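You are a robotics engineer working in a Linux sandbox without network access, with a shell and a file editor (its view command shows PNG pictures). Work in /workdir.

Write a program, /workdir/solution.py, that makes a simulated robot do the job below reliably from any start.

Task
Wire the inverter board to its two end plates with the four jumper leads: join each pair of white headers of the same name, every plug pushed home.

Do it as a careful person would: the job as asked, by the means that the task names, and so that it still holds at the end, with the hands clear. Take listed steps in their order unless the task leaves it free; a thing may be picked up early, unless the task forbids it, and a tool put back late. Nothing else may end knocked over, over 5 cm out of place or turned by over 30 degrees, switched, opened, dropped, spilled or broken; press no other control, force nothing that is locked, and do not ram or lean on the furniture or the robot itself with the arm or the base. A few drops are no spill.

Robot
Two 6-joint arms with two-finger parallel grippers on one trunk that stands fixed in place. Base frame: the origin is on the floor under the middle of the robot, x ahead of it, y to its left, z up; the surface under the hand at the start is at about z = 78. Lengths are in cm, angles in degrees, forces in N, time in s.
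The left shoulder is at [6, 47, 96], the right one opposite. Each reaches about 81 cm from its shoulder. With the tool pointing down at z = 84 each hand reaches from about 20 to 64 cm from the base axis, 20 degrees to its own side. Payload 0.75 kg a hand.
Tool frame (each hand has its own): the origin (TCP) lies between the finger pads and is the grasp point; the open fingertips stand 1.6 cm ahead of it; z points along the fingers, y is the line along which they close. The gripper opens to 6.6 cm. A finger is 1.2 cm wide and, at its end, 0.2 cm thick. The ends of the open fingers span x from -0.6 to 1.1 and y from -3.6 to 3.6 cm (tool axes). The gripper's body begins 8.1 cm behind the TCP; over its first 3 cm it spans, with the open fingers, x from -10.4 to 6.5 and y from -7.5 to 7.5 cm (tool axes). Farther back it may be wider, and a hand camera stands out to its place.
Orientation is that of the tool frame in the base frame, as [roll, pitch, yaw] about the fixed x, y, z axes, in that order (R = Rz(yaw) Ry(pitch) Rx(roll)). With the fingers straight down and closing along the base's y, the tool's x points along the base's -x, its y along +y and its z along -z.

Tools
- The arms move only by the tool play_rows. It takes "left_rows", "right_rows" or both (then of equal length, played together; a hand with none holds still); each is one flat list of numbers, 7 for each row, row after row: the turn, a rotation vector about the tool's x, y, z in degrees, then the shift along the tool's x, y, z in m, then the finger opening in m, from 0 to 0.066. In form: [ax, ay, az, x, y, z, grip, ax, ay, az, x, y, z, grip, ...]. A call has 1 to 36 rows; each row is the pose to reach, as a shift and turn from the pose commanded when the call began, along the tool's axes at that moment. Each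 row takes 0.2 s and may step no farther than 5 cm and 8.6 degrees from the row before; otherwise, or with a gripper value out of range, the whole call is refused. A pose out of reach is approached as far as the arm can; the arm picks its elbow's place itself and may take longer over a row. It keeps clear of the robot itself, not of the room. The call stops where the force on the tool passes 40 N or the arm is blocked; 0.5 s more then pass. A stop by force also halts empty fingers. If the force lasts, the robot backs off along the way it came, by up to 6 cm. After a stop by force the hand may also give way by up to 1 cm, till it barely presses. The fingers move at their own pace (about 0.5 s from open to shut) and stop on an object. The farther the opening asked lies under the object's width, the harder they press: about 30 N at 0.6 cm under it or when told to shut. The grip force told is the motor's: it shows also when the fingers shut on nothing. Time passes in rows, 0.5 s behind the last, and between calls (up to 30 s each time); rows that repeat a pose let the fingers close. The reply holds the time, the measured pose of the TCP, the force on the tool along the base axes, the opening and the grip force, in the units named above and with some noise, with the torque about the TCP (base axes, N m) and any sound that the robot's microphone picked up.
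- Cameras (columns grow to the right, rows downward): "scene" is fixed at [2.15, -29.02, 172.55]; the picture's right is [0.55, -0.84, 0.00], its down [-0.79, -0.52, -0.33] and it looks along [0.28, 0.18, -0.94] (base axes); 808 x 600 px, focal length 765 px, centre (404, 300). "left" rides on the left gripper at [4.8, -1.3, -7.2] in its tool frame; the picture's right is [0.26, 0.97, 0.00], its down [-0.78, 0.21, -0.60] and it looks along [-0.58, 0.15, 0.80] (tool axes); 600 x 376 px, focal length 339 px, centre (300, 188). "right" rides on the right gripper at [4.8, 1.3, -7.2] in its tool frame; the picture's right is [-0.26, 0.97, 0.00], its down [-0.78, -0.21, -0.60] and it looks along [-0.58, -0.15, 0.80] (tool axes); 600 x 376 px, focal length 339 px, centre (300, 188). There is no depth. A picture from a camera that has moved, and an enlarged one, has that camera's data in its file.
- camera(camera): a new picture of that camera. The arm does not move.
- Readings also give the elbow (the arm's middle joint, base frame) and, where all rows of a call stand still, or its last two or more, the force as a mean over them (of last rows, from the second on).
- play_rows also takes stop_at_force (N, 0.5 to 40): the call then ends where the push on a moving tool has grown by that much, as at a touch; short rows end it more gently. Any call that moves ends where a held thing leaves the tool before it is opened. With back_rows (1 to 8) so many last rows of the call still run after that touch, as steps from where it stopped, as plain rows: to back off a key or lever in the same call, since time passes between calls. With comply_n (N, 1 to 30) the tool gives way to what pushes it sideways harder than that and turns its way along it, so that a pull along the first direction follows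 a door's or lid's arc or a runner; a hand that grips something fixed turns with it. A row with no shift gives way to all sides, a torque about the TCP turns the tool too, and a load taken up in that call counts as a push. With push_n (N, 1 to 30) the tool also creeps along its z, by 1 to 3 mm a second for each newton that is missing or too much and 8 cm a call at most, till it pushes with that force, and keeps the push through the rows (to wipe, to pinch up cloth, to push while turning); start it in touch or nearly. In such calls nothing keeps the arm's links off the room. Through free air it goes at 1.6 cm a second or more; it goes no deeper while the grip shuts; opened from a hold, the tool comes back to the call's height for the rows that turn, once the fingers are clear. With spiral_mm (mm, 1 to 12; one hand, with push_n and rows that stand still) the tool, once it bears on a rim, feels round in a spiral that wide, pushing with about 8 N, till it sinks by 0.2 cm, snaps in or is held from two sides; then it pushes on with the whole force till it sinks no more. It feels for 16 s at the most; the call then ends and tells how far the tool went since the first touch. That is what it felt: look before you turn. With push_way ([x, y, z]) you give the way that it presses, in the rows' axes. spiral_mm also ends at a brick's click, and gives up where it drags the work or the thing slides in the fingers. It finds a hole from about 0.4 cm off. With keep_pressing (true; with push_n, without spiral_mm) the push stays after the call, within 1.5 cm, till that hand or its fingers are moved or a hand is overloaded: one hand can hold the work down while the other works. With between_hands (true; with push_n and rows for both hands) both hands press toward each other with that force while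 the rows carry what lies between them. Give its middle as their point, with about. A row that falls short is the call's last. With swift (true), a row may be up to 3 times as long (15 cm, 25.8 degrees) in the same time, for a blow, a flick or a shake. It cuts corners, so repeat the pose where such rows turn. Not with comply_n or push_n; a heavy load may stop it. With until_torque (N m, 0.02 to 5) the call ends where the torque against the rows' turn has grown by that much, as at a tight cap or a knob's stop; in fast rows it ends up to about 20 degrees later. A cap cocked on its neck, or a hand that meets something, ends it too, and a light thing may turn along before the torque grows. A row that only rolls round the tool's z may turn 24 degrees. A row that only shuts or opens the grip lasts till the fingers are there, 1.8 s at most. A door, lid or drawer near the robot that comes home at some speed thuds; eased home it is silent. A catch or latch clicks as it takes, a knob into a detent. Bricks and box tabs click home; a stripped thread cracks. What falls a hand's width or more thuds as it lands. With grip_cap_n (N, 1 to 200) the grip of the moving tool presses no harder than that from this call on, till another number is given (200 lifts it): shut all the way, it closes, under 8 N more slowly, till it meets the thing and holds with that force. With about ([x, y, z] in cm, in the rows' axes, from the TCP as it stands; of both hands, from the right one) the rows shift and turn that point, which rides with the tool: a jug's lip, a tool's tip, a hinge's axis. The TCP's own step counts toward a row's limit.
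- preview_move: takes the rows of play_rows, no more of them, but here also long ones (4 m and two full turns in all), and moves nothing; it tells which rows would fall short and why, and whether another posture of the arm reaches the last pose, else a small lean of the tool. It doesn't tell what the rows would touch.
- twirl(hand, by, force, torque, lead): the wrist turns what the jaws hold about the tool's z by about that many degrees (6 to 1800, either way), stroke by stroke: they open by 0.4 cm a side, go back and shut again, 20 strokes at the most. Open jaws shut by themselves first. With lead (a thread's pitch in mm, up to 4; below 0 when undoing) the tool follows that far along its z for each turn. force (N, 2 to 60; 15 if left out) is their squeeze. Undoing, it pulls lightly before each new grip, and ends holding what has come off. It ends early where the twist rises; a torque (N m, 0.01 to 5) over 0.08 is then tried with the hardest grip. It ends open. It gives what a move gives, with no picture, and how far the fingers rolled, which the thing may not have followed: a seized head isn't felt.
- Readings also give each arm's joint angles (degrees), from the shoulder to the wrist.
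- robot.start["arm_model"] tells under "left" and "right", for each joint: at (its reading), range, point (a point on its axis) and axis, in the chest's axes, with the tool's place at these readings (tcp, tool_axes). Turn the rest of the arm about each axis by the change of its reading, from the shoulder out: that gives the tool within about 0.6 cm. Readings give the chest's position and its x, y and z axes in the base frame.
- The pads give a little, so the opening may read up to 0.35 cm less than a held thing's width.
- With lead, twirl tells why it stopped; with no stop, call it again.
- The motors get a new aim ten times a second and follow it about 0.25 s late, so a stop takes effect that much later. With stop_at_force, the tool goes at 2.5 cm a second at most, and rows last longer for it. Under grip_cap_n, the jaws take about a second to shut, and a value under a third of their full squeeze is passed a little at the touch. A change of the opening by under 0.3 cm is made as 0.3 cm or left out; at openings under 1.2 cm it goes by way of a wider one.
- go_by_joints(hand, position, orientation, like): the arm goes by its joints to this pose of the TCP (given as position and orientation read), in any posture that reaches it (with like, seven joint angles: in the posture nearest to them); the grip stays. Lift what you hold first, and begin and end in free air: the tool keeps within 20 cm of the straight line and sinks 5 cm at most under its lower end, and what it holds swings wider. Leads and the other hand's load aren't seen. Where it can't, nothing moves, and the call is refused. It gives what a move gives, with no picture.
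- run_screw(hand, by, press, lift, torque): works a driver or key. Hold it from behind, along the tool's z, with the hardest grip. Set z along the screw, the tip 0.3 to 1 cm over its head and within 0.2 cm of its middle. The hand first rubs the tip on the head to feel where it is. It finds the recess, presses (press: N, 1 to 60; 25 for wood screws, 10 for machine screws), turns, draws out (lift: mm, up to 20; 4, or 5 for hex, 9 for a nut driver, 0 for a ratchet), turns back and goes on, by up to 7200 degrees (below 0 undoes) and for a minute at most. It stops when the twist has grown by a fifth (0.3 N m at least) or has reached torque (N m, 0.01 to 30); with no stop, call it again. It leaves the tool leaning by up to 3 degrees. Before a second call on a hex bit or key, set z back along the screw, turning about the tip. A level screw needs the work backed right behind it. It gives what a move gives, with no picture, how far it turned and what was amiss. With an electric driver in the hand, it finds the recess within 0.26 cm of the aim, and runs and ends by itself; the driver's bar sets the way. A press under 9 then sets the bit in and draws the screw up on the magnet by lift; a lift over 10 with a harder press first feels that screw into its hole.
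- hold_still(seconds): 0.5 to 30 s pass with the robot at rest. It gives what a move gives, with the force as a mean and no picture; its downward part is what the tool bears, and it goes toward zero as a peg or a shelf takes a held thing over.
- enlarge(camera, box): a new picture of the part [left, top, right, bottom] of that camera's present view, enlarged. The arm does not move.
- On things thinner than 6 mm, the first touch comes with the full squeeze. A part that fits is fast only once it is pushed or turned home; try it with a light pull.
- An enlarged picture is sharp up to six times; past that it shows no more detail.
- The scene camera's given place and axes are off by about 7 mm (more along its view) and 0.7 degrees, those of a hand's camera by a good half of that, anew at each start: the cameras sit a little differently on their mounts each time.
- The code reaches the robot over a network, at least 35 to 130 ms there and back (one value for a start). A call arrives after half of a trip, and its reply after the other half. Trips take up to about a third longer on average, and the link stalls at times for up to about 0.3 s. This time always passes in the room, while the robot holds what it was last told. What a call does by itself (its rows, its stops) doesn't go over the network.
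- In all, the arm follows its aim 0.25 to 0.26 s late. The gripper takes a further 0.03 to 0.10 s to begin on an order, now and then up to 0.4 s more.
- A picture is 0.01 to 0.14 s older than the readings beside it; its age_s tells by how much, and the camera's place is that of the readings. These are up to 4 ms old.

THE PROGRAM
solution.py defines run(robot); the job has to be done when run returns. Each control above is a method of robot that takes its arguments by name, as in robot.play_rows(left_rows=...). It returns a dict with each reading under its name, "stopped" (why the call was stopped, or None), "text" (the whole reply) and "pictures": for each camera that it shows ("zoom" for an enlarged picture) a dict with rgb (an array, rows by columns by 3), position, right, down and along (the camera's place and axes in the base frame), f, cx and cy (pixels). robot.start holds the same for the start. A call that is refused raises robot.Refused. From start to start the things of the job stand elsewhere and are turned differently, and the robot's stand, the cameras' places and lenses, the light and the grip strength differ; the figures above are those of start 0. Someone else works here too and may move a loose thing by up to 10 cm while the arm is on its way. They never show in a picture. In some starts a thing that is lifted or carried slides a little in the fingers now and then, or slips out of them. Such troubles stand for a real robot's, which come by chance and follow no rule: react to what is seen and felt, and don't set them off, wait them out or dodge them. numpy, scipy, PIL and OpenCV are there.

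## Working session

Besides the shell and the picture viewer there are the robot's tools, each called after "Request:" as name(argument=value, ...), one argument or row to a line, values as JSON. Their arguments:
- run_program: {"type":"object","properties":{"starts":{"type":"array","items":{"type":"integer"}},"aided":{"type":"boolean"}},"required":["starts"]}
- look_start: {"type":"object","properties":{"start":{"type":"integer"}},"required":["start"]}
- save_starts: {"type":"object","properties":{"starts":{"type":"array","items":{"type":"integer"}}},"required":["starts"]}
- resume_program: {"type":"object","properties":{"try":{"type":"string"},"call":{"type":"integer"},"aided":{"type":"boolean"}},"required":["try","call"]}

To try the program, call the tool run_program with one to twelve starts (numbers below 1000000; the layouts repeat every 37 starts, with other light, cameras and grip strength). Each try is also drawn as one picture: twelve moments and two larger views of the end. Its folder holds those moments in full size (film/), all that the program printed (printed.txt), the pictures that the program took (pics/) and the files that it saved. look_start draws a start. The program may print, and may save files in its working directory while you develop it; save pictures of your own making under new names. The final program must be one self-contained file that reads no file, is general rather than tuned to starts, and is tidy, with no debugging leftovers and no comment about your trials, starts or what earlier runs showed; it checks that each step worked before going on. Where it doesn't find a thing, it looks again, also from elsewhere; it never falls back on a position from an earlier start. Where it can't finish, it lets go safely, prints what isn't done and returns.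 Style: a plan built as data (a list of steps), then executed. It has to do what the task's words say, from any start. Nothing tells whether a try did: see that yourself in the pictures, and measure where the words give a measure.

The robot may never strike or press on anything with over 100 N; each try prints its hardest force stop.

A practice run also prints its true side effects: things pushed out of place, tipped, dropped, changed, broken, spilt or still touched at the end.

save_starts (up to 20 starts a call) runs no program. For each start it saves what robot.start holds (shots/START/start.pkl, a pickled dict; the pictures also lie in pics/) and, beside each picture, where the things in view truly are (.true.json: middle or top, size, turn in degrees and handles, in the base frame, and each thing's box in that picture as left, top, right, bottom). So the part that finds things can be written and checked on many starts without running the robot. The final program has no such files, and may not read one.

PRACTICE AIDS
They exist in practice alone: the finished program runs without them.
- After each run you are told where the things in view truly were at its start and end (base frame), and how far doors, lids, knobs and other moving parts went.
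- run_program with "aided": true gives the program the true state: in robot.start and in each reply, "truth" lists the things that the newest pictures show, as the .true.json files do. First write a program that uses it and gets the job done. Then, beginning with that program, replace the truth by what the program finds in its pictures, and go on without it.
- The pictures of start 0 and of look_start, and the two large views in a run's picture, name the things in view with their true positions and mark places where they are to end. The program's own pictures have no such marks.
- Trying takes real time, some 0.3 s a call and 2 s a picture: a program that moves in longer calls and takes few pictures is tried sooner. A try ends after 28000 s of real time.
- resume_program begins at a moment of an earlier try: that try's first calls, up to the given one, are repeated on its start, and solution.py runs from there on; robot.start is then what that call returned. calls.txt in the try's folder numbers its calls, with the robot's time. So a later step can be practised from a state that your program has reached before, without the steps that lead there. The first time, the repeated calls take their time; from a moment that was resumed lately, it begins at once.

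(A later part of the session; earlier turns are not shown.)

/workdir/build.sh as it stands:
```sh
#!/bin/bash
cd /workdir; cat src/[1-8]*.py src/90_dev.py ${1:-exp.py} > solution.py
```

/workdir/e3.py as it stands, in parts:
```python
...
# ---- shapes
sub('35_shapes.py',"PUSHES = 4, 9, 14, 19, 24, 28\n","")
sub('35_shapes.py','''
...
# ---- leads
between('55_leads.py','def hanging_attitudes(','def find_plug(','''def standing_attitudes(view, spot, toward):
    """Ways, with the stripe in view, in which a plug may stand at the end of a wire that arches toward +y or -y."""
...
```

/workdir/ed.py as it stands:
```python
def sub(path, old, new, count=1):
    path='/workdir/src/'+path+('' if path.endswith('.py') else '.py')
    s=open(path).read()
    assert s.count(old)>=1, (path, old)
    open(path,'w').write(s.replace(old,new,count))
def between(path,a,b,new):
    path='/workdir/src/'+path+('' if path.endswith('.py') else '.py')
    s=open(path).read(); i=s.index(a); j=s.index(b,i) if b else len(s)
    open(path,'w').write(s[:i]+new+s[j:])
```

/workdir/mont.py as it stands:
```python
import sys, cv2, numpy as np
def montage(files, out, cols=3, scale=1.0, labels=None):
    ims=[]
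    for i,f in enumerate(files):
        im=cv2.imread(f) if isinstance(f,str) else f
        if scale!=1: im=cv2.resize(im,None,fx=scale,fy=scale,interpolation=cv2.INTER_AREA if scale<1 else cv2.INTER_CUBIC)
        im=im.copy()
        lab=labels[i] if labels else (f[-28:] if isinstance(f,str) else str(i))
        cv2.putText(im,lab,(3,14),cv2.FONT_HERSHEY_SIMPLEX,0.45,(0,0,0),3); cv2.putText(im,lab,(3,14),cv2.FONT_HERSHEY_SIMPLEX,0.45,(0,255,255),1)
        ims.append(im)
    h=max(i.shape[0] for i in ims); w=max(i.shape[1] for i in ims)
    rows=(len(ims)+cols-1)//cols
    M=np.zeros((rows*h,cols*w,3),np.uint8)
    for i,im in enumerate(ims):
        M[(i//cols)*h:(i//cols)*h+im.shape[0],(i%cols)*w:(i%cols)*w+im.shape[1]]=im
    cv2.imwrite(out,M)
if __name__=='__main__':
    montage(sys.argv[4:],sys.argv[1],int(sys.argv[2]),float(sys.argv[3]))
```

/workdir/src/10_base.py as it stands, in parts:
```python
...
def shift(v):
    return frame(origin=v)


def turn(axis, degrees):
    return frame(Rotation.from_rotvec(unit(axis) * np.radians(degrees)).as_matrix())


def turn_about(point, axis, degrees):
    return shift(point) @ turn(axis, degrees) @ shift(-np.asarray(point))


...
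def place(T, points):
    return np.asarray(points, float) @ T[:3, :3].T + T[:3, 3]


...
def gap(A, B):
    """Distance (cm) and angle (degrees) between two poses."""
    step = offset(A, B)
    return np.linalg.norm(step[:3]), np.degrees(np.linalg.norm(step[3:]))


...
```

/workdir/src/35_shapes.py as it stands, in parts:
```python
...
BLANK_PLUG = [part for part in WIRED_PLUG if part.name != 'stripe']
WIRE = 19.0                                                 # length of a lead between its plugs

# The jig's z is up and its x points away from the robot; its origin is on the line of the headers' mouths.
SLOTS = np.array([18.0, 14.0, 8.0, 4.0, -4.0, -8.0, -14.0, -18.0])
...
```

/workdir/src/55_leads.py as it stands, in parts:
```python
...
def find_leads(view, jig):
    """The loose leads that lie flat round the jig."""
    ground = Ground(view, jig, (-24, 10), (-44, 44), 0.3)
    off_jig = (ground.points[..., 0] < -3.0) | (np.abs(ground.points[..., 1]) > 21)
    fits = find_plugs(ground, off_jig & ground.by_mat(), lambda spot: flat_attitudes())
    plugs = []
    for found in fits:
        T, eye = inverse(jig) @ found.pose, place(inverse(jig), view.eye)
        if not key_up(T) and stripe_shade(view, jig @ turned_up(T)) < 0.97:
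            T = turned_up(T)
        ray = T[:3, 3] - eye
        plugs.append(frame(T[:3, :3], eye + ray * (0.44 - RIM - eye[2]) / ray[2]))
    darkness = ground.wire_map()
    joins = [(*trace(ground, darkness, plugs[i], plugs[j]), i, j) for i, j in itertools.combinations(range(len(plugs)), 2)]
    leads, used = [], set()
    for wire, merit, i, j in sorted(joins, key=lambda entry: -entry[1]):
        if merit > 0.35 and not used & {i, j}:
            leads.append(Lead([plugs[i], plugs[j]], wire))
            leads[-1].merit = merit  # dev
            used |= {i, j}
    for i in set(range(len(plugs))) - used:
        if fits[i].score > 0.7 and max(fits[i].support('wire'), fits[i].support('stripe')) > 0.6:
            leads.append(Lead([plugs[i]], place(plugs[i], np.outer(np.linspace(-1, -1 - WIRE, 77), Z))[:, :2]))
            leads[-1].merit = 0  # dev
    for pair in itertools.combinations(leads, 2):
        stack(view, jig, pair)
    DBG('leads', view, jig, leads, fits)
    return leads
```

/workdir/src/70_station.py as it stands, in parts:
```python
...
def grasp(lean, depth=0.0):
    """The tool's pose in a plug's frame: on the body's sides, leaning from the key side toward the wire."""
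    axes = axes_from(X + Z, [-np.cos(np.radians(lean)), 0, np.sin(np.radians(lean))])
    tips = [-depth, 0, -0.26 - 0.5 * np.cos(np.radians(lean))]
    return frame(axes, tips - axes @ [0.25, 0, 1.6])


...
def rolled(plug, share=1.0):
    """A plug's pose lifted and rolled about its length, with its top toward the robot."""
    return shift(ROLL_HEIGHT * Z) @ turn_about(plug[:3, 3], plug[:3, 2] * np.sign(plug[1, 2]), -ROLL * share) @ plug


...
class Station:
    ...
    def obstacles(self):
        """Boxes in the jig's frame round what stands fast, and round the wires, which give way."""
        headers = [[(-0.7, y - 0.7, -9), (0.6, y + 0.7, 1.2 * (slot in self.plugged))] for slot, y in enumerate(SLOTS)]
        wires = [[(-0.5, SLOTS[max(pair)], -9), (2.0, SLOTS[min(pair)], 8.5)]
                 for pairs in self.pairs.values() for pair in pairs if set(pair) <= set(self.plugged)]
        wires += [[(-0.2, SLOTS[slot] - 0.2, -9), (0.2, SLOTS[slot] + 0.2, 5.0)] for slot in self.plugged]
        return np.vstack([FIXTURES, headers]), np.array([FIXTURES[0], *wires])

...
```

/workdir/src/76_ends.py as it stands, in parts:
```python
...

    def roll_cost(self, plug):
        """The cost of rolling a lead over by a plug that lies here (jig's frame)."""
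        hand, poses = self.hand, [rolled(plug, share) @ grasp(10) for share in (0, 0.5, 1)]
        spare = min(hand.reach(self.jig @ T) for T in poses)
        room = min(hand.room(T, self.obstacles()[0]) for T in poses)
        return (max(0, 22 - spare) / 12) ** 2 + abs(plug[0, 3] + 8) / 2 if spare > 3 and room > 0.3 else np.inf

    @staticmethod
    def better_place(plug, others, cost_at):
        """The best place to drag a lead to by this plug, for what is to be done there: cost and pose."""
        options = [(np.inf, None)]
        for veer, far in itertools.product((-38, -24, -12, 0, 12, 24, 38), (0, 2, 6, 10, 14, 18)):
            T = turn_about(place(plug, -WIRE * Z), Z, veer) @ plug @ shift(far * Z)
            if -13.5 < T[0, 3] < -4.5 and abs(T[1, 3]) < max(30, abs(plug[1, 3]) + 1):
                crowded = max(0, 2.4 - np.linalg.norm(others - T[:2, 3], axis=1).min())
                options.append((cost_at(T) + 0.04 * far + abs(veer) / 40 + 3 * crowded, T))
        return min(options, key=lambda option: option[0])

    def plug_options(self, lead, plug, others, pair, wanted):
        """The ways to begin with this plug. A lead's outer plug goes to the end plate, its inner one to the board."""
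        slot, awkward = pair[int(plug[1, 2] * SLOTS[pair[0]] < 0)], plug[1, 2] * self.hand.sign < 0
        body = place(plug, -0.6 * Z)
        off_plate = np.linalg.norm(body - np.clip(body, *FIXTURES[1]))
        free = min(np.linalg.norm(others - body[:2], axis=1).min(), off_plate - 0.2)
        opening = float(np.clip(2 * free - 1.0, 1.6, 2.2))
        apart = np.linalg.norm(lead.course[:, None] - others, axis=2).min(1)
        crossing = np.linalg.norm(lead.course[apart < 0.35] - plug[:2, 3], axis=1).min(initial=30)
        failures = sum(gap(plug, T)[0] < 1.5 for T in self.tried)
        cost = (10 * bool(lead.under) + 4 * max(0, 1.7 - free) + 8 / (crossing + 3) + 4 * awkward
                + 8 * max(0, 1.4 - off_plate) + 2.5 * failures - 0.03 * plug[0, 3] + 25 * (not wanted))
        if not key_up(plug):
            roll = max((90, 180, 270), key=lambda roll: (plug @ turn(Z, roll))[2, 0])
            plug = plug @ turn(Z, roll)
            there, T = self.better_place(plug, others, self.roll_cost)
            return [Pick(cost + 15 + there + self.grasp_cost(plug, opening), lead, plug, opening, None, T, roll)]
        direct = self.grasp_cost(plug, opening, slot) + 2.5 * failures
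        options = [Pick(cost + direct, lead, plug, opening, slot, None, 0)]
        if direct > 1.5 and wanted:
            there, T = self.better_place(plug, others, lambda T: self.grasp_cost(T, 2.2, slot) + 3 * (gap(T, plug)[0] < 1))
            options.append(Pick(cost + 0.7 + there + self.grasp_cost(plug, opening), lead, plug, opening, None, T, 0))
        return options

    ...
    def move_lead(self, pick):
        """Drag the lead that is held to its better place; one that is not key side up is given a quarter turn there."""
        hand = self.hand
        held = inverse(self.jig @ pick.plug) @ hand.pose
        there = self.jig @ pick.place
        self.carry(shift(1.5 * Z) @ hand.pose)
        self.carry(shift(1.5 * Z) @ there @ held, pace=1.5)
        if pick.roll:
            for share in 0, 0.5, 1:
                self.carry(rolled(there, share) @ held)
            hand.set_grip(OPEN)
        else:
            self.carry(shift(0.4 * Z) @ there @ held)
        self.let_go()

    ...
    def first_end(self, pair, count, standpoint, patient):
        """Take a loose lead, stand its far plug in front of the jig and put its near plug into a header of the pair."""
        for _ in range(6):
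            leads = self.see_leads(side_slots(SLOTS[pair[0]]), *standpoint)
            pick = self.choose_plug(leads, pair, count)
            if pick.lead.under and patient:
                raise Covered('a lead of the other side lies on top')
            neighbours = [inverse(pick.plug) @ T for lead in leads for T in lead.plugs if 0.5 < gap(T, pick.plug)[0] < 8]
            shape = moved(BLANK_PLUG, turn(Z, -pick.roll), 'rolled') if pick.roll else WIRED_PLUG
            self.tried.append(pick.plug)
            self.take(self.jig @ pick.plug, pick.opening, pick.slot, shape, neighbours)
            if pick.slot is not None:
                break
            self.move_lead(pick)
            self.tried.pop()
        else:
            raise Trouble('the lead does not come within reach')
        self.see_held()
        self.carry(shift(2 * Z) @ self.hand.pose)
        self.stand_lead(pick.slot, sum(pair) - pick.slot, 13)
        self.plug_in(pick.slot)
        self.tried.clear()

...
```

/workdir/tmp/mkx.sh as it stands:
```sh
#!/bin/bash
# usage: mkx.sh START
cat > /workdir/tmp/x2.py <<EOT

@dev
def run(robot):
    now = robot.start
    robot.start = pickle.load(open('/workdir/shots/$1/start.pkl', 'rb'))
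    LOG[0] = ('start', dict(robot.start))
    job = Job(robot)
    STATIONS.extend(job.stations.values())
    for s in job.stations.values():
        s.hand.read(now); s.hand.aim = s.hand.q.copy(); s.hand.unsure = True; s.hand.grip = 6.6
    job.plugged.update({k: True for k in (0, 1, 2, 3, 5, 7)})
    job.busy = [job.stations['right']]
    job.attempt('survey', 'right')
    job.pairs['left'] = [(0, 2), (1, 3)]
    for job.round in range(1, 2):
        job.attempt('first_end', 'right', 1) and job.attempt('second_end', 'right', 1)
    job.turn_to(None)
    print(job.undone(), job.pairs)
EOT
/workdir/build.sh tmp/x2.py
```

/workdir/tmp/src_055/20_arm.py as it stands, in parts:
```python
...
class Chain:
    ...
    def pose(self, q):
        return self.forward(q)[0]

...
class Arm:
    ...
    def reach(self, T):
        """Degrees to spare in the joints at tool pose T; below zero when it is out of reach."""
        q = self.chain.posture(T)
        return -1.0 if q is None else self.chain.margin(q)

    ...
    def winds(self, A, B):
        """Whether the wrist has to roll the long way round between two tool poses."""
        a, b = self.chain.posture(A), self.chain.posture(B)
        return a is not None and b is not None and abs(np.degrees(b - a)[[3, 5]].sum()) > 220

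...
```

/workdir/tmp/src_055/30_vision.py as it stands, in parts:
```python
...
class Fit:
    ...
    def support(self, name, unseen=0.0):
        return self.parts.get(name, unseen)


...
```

```bash
cd /workdir && cat > tmp/e.py <<'EOF'
from ed import *
between('76_ends', "    def roll_cost(self, plug):", "    def plug_options(", '''    def roll_cost(self, plug):
        """The cost of rolling a lead over by a plug that lies here (jig's frame)."""
        hand, poses = self.hand, [rolled(plug, share) @ grasp(10) for share in (0, 0.5, 1)]
        spare = min(hand.reach(self.jig @ T) for T in poses)
        room = min(hand.room(T, self.obstacles()[0]) for T in poses)
        if spare < 3 or room < 0.3 or hand.winds(self.jig @ poses[0], self.jig @ poses[2]):
            return np.inf
        return (max(0, 22 - spare) / 12) ** 2 + abs(plug[0, 3] + 8) / 2 + 1.5 * max(0, abs(plug[1, 3]) - 28)

    def better_place(self, plug, others, cost_at):
        """The best place to drag a lead to by this plug, for what is to be done there: cost and pose."""
        options = [(np.inf, None)]
        for veer, far in itertools.product((-38, -24, -12, 0, 12, 24, 38), (0, 2, 6, 10, 14, 18)):
            T = turn_about(place(plug, -WIRE * Z), Z, veer) @ plug @ shift(far * Z)
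            before_jig = -13.5 < T[0, 3] < -4.5 and abs(T[1, 3]) < max(30, abs(plug[1, 3]) + 1)
            if before_jig and not self.hand.winds(self.jig @ plug @ grasp(15), self.jig @ T @ grasp(15)):
                crowded = max(0, 2.4 - np.linalg.norm(others - T[:2, 3], axis=1).min())
                options.append((cost_at(T) + 0.04 * far + abs(veer) / 40 + 3 * crowded, T))
        return min(options, key=lambda option: option[0])

''')
sub('76_ends', '''            there, T = self.better_place(plug, others, self.roll_cost)
''', '''            there, T = self.better_place(plug, others, lambda T: (
                self.roll_cost(T @ MATE) + 3 * (gap(T, plug)[0] < 1) if awkward else self.roll_cost(T)))
''')
sub('76_ends', '''"""Drag the lead that is held to its better place; one that is not key side up is given a quarter turn there."""''',
 '''"""Drag the held lead to its better place. If its key side is not up, its outer plug is rolled there."""''')
sub('76_ends', "        if pick.roll:\n            for share", "        if pick.roll and pick.plug[1, 2] * hand.sign > 0:\n            for share")
sub('76_ends', "        for _ in range(6):\n            leads", "        for _ in range(8):\n            leads")
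sub('35_shapes', "# length of a lead between its plugs\n", "# length of a lead between its plugs\nMATE = shift(-(WIRE + 2) * Z) @ turn(X, 180)                # the other plug of a straight lead\n")
EOF
PYTHONPATH=. python3 tmp/e.py && tmp/mkx.sh 67 && sed -n 1,75p src/76_ends.py | tail -50
```

```text
        outward = unit(plug[:3, 3] - self.hand.chain.points[0]) * [1, 1, 0]
        return self.plan_grasp(shift(1.2 * outward) @ plug, opening, slot)[0]

    def roll_cost(self, plug):
        """The cost of rolling a lead over by a plug that lies here (jig's frame)."""
        hand, poses = self.hand, [rolled(plug, share) @ grasp(10) for share in (0, 0.5, 1)]
        spare = min(hand.reach(self.jig @ T) for T in poses)
        room = min(hand.room(T, self.obstacles()[0]) for T in poses)
        if spare < 3 or room < 0.3 or hand.winds(self.jig @ poses[0], self.jig @ poses[2]):
            return np.inf
        return (max(0, 22 - spare) / 12) ** 2 + abs(plug[0, 3] + 8) / 2 + 1.5 * max(0, abs(plug[1, 3]) - 28)

    def better_place(self, plug, others, cost_at):
        """The best place to drag a lead to by this plug, for what is to be done there: cost and pose."""
        options = [(np.inf, None)]
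        for veer, far in itertools.product((-38, -24, -12, 0, 12, 24, 38), (0, 2, 6, 10, 14, 18)):
            T = turn_about(place(plug, -WIRE * Z), Z, veer) @ plug @ shift(far * Z)
            before_jig = -13.5 < T[0, 3] < -4.5 and abs(T[1, 3]) < max(30, abs(plug[1, 3]) + 1)
            if before_jig and not self.hand.winds(self.jig @ plug @ grasp(15), self.jig @ T @ grasp(15)):
                crowded = max(0, 2.4 - np.linalg.norm(others - T[:2, 3], axis=1).min())
                options.append((cost_at(T) + 0.04 * far + abs(veer) / 40 + 3 * crowded, T))
        return min(options, key=lambda option: option[0])

    def plug_options(self, lead, plug, others, pair, wanted):
        """The ways to begin with this plug. A lead's outer plug goes to the end plate, its inner one to the board."""
        slot, awkward = pair[int(plug[1, 2] * SLOTS[pair[0]] < 0)], plug[1, 2] * self.hand.sign < 0
        body = place(plug, -0.6 * Z)
        off_plate = np.linalg.norm(body - np.clip(body, *FIXTURES[1]))
        free = min(np.linalg.norm(others - body[:2], axis=1).min(), off_plate - 0.2)
        opening = float(np.clip(2 * free - 1.0, 1.6, 2.2))
        apart = np.linalg.norm(lead.course[:, None] - others, axis=2).min(1)
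        crossing = np.linalg.norm(lead.course[apart < 0.35] - plug[:2, 3], axis=1).min(initial=30)
        failures = sum(gap(plug, T)[0] < 1.5 for T in self.tried)
        cost = (10 * bool(lead.under) + 4 * max(0, 1.7 - free) + 8 / (crossing + 3) + 4 * awkward
                + 8 * max(0, 1.4 - off_plate) + 2.5 * failures - 0.03 * plug[0, 3] + 25 * (not wanted))
        if not key_up(plug):
            roll = max((90, 180, 270), key=lambda roll: (plug @ turn(Z, roll))[2, 0])
            plug = plug @ turn(Z, roll)
            there, T = self.better_place(plug, others, lambda T: (
                self.roll_cost(T @ MATE) + 3 * (gap(T, plug)[0] < 1) if awkward else self.roll_cost(T)))
            return [Pick(cost + 15 + there + self.grasp_cost(plug, opening), lead, plug, opening, None, T, roll)]
        direct = self.grasp_cost(plug, opening, slot) + 2.5 * failures
        options = [Pick(cost + direct, lead, plug, opening, slot, None, 0)]
        if direct > 1.5 and wanted:
            there, T = self.better_place(plug, others, lambda T: self.grasp_cost(T, 2.2, slot) + 3 * (gap(T, plug)[0] < 1))
            options.append(Pick(cost + 0.7 + there + self.grasp_cost(plug, opening), lead, plug, opening, None, T, 0))
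        return options

    def choose_plug(self, leads, pair, count):
        """The best plug to begin with, if it can be of the count leads that lie farthest to the pair's side."""
```

Request:
resume_program(
  try="056_start67",
  call=428,
)

```text
start 67: the program ran to its end; ended at 761 s after 214 calls; force stops 0; side effects: none; picture: runs/060_start67/film.png
truly, at the start (base frame, cm): jumper lead middle [30.7, 9.6, 78.2]; white jumper plug middle [31.0, 20.1, 78.4], turned -180.0 degrees; white jumper plug middle [30.2, -0.8, 78.4], turned -5.0 degrees; jumper lead middle [40.5, -28.0, 78.3]; white jumper plug middle [36.0, -18.5, 78.4], turned -154.0 degrees; white jumper plug middle [45.1, -37.4, 78.4], turned 26.0 degrees; jumper lead middle [31.1, 4.4, 78.3]; white jumper plug middle [30.9, 14.9, 78.7], turned -178.0 degrees; white jumper plug middle [31.2, -6.1, 78.4], turned 0.0 degrees; jumper lead middle [38.0, -25.3, 78.2]; white jumper plug middle [38.4, -14.8, 78.4], turned 178.0 degrees; white jumper plug middle [37.6, -35.8, 78.4], turned -2.0 degrees; wiring chart middle [58.1, 1.5, 84.2], turned -90.0 degrees; ink pad middle [64.0, 18.8, 78.8], turned -90.0 degrees; fan plate of the leaning inverter of the left stac middle [66.4, 6.1, 79.8], turned -90.0 degrees; fan rotor of the leaning inverter of the left stac middle [67.7, 6.1, 80.4], turned to 0.0 degrees (shut 0.0, open 360.0)
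truly, at the end (base frame, cm): jumper lead middle [44.5, 1.0, 85.5]; white jumper plug middle [43.8, 6.0, 80.7], turned -90.0 degrees; white jumper plug middle [43.8, -4.0, 80.7], turned -89.0 degrees; jumper lead middle [44.6, -17.0, 85.6]; white jumper plug middle [43.8, -12.0, 80.7], turned -90.0 degrees; white jumper plug middle [43.8, -22.0, 80.7], turned -90.0 degrees; jumper lead middle [44.8, 5.0, 85.5]; white jumper plug middle [43.8, 10.0, 80.7], turned -90.0 degrees; white jumper plug middle [43.8, 0.0, 80.7], turned -90.0 degrees; jumper lead middle [44.7, -20.8, 85.5]; white jumper plug middle [43.8, -16.0, 80.7], turned -90.0 degrees; white jumper plug middle [43.8, -26.0, 80.7], turned -90.0 degrees; ink pad middle [64.0, 18.8, 78.8], turned -90.0 degrees; red rocker switch of the inverter in work middle [66.8, -33.3, 79.8], turned to -11.0 degrees (shut -11.0, open 11.0); wiring chart middle [58.1, 1.5, 84.2], turned -90.0 degrees; outlet plate of the inverter in work middle [68.8, -36.5, 79.1], turned 90.0 degrees
truly, parts that move: fan rotor of the leaning inverter of the left stac turns from 0 (shut) to 360 (open) degrees: 0 at the start, 0 to 0 on the way, 0 at the end; red rocker switch of the inverter in work turns from -11 (shut) to 11 (open) degrees: -11 at the start, -11 to -11 on the way, -11 at the end; fan rotor of the flat inverter of the left stack turns from 0 (shut) to 360 (open) degrees: 0 at the start, 0 to 0 on the way, 0 at the end
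```

```bash
cd /workdir && grep -E "options|leads|TROUBLE|grip " runs/060_start67/trace.txt | cut -c1-220; ./build.sh; cat exp.py | wc -l; tail -3 solution.py; cat exp_full.py; cat ends.py
```

```text
[22] leads 3 [(array([ -2., -21.]), 2, 0.79, 0)]
[22] options [(24.24, array([  0.89, -31.41]), True, 270)]
[31] grip 0.74 28.0
[49] leads 3 [(array([ -9., -23.]), 1, 0.0, 0)]
[49] options [(22.1, array([ -5.19, -12.96]), True, 180)]
[58] grip 0.96 27.4
[73] leads 4 [(array([-8., -4.]), 2, 0.8, 0), (array([-3., 19.]), 1, 0.0, 0)]
[73] options [(18.75, array([ -9.1 , -14.73]), True, 180), (20.41, array([-7.07,  5.96]), True, 180)]
[81] grip 0.96 27.7
[99] leads 4 [(array([-9., -5.]), 2, 0.85, 0)]
[99] options [(16.88, array([ -9.31, -15.6 ]), True, 270), (20.3, array([-7.95,  5.24]), True, 270)]
[107] grip 0.74 27.8
[125] leads 3 [(array([-9., -6.]), 2, 0.88, 0)]
[125] options [(2.94, array([ -8.88, -16.45]), False, 0), (3.73, array([ -8.88, -16.45]), True, 0), (4.5, array([-8.62,  4.31]), False, 0)]
[133] grip 0.93 27.9
[180] grip 0.96 28.2
1
        print(pre,f'{f.score:.2f}',show(T),*[np.round(x,2) for x in a[4:]])
    else: print(pre,*[np.round(x,2) if isinstance(x,(float,list)) and not (isinstance(x,list) and (not x or not np.isscalar(x[0]) or isinstance(x[0],str))) else x for x in a])
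run = dev(run)
run = dev(run)
# digest of a run: troubles, seat heights, stops
import pickle,sys,glob,re
for d in sorted(glob.glob(f'/workdir/runs/{sys.argv[1]}_*')):
    tr=[l for l in open(d+'/trace.txt') if l.startswith('[')]
    hs=[float(l.split(']')[2].split()[0]) for l in tr if '] seat' in l]
    ent=sum('] tip' in l for l in tr)
    print(d.split('/')[-1],'seats>0.08',[h for h in hs if h>0.08],'n',len(hs),'tips',ent,'grips',sum('] grip' in l for l in tr))
    for l in tr:
        if 'TROUBLE' in l: print('   ',l.strip()[:110])
    for t,r in pickle.load(open(d+'/log.pkl','rb')):
        if isinstance(r,dict) and r.get('stopped'):
            prev=[l for l in tr if int(l[1:l.index(']')])<=r['call']-1][-1]
            print('    stop',r['call'],r['stopped'][15:60],'| after',prev[:36].strip())
```

```bash
cd /workdir/runs/060_start67 && python3 ../../mont.py ../../tmp/m.png 1 1.0 dbg_073_leads.jpg dbg_099_leads.jpg; cd /workdir; ./build.sh exp_full.py
```

```text
(no output)
```

View /workdir/tmp/m.png

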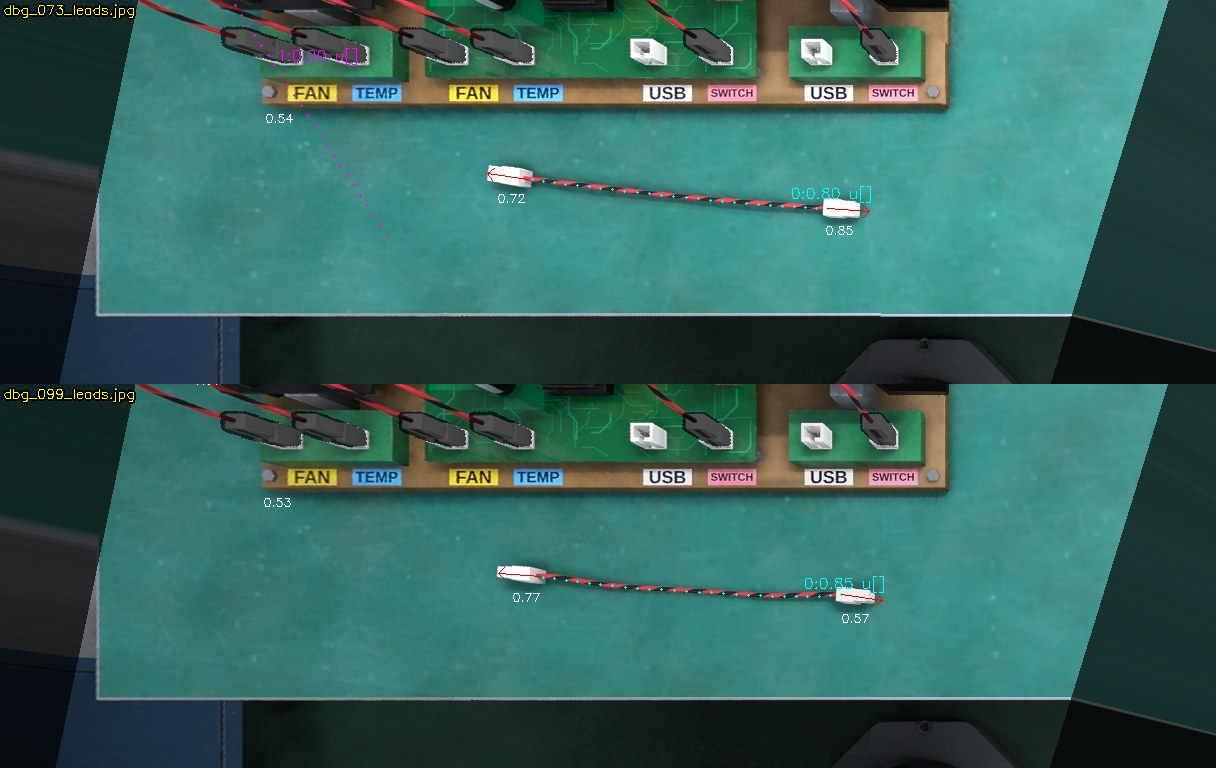

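```bash
cd /workdir && cat > tmp/e.py <<'EOF'
from ed import *
sub('55_leads', "        if fits[i].score > 0.7 and max(fits[i].support('wire'), fits[i].support('stripe')) > 0.6:\n",
"        if fits[i].score > 0.7 and max(fits[i].support('wire') * (plugs[i][0, 3] < 0), fits[i].support('stripe')) > 0.6:\n")
EOF
PYTHONPATH=. python3 tmp/e.py && ./build.sh exp_full.py
```

```text
(no output)
```

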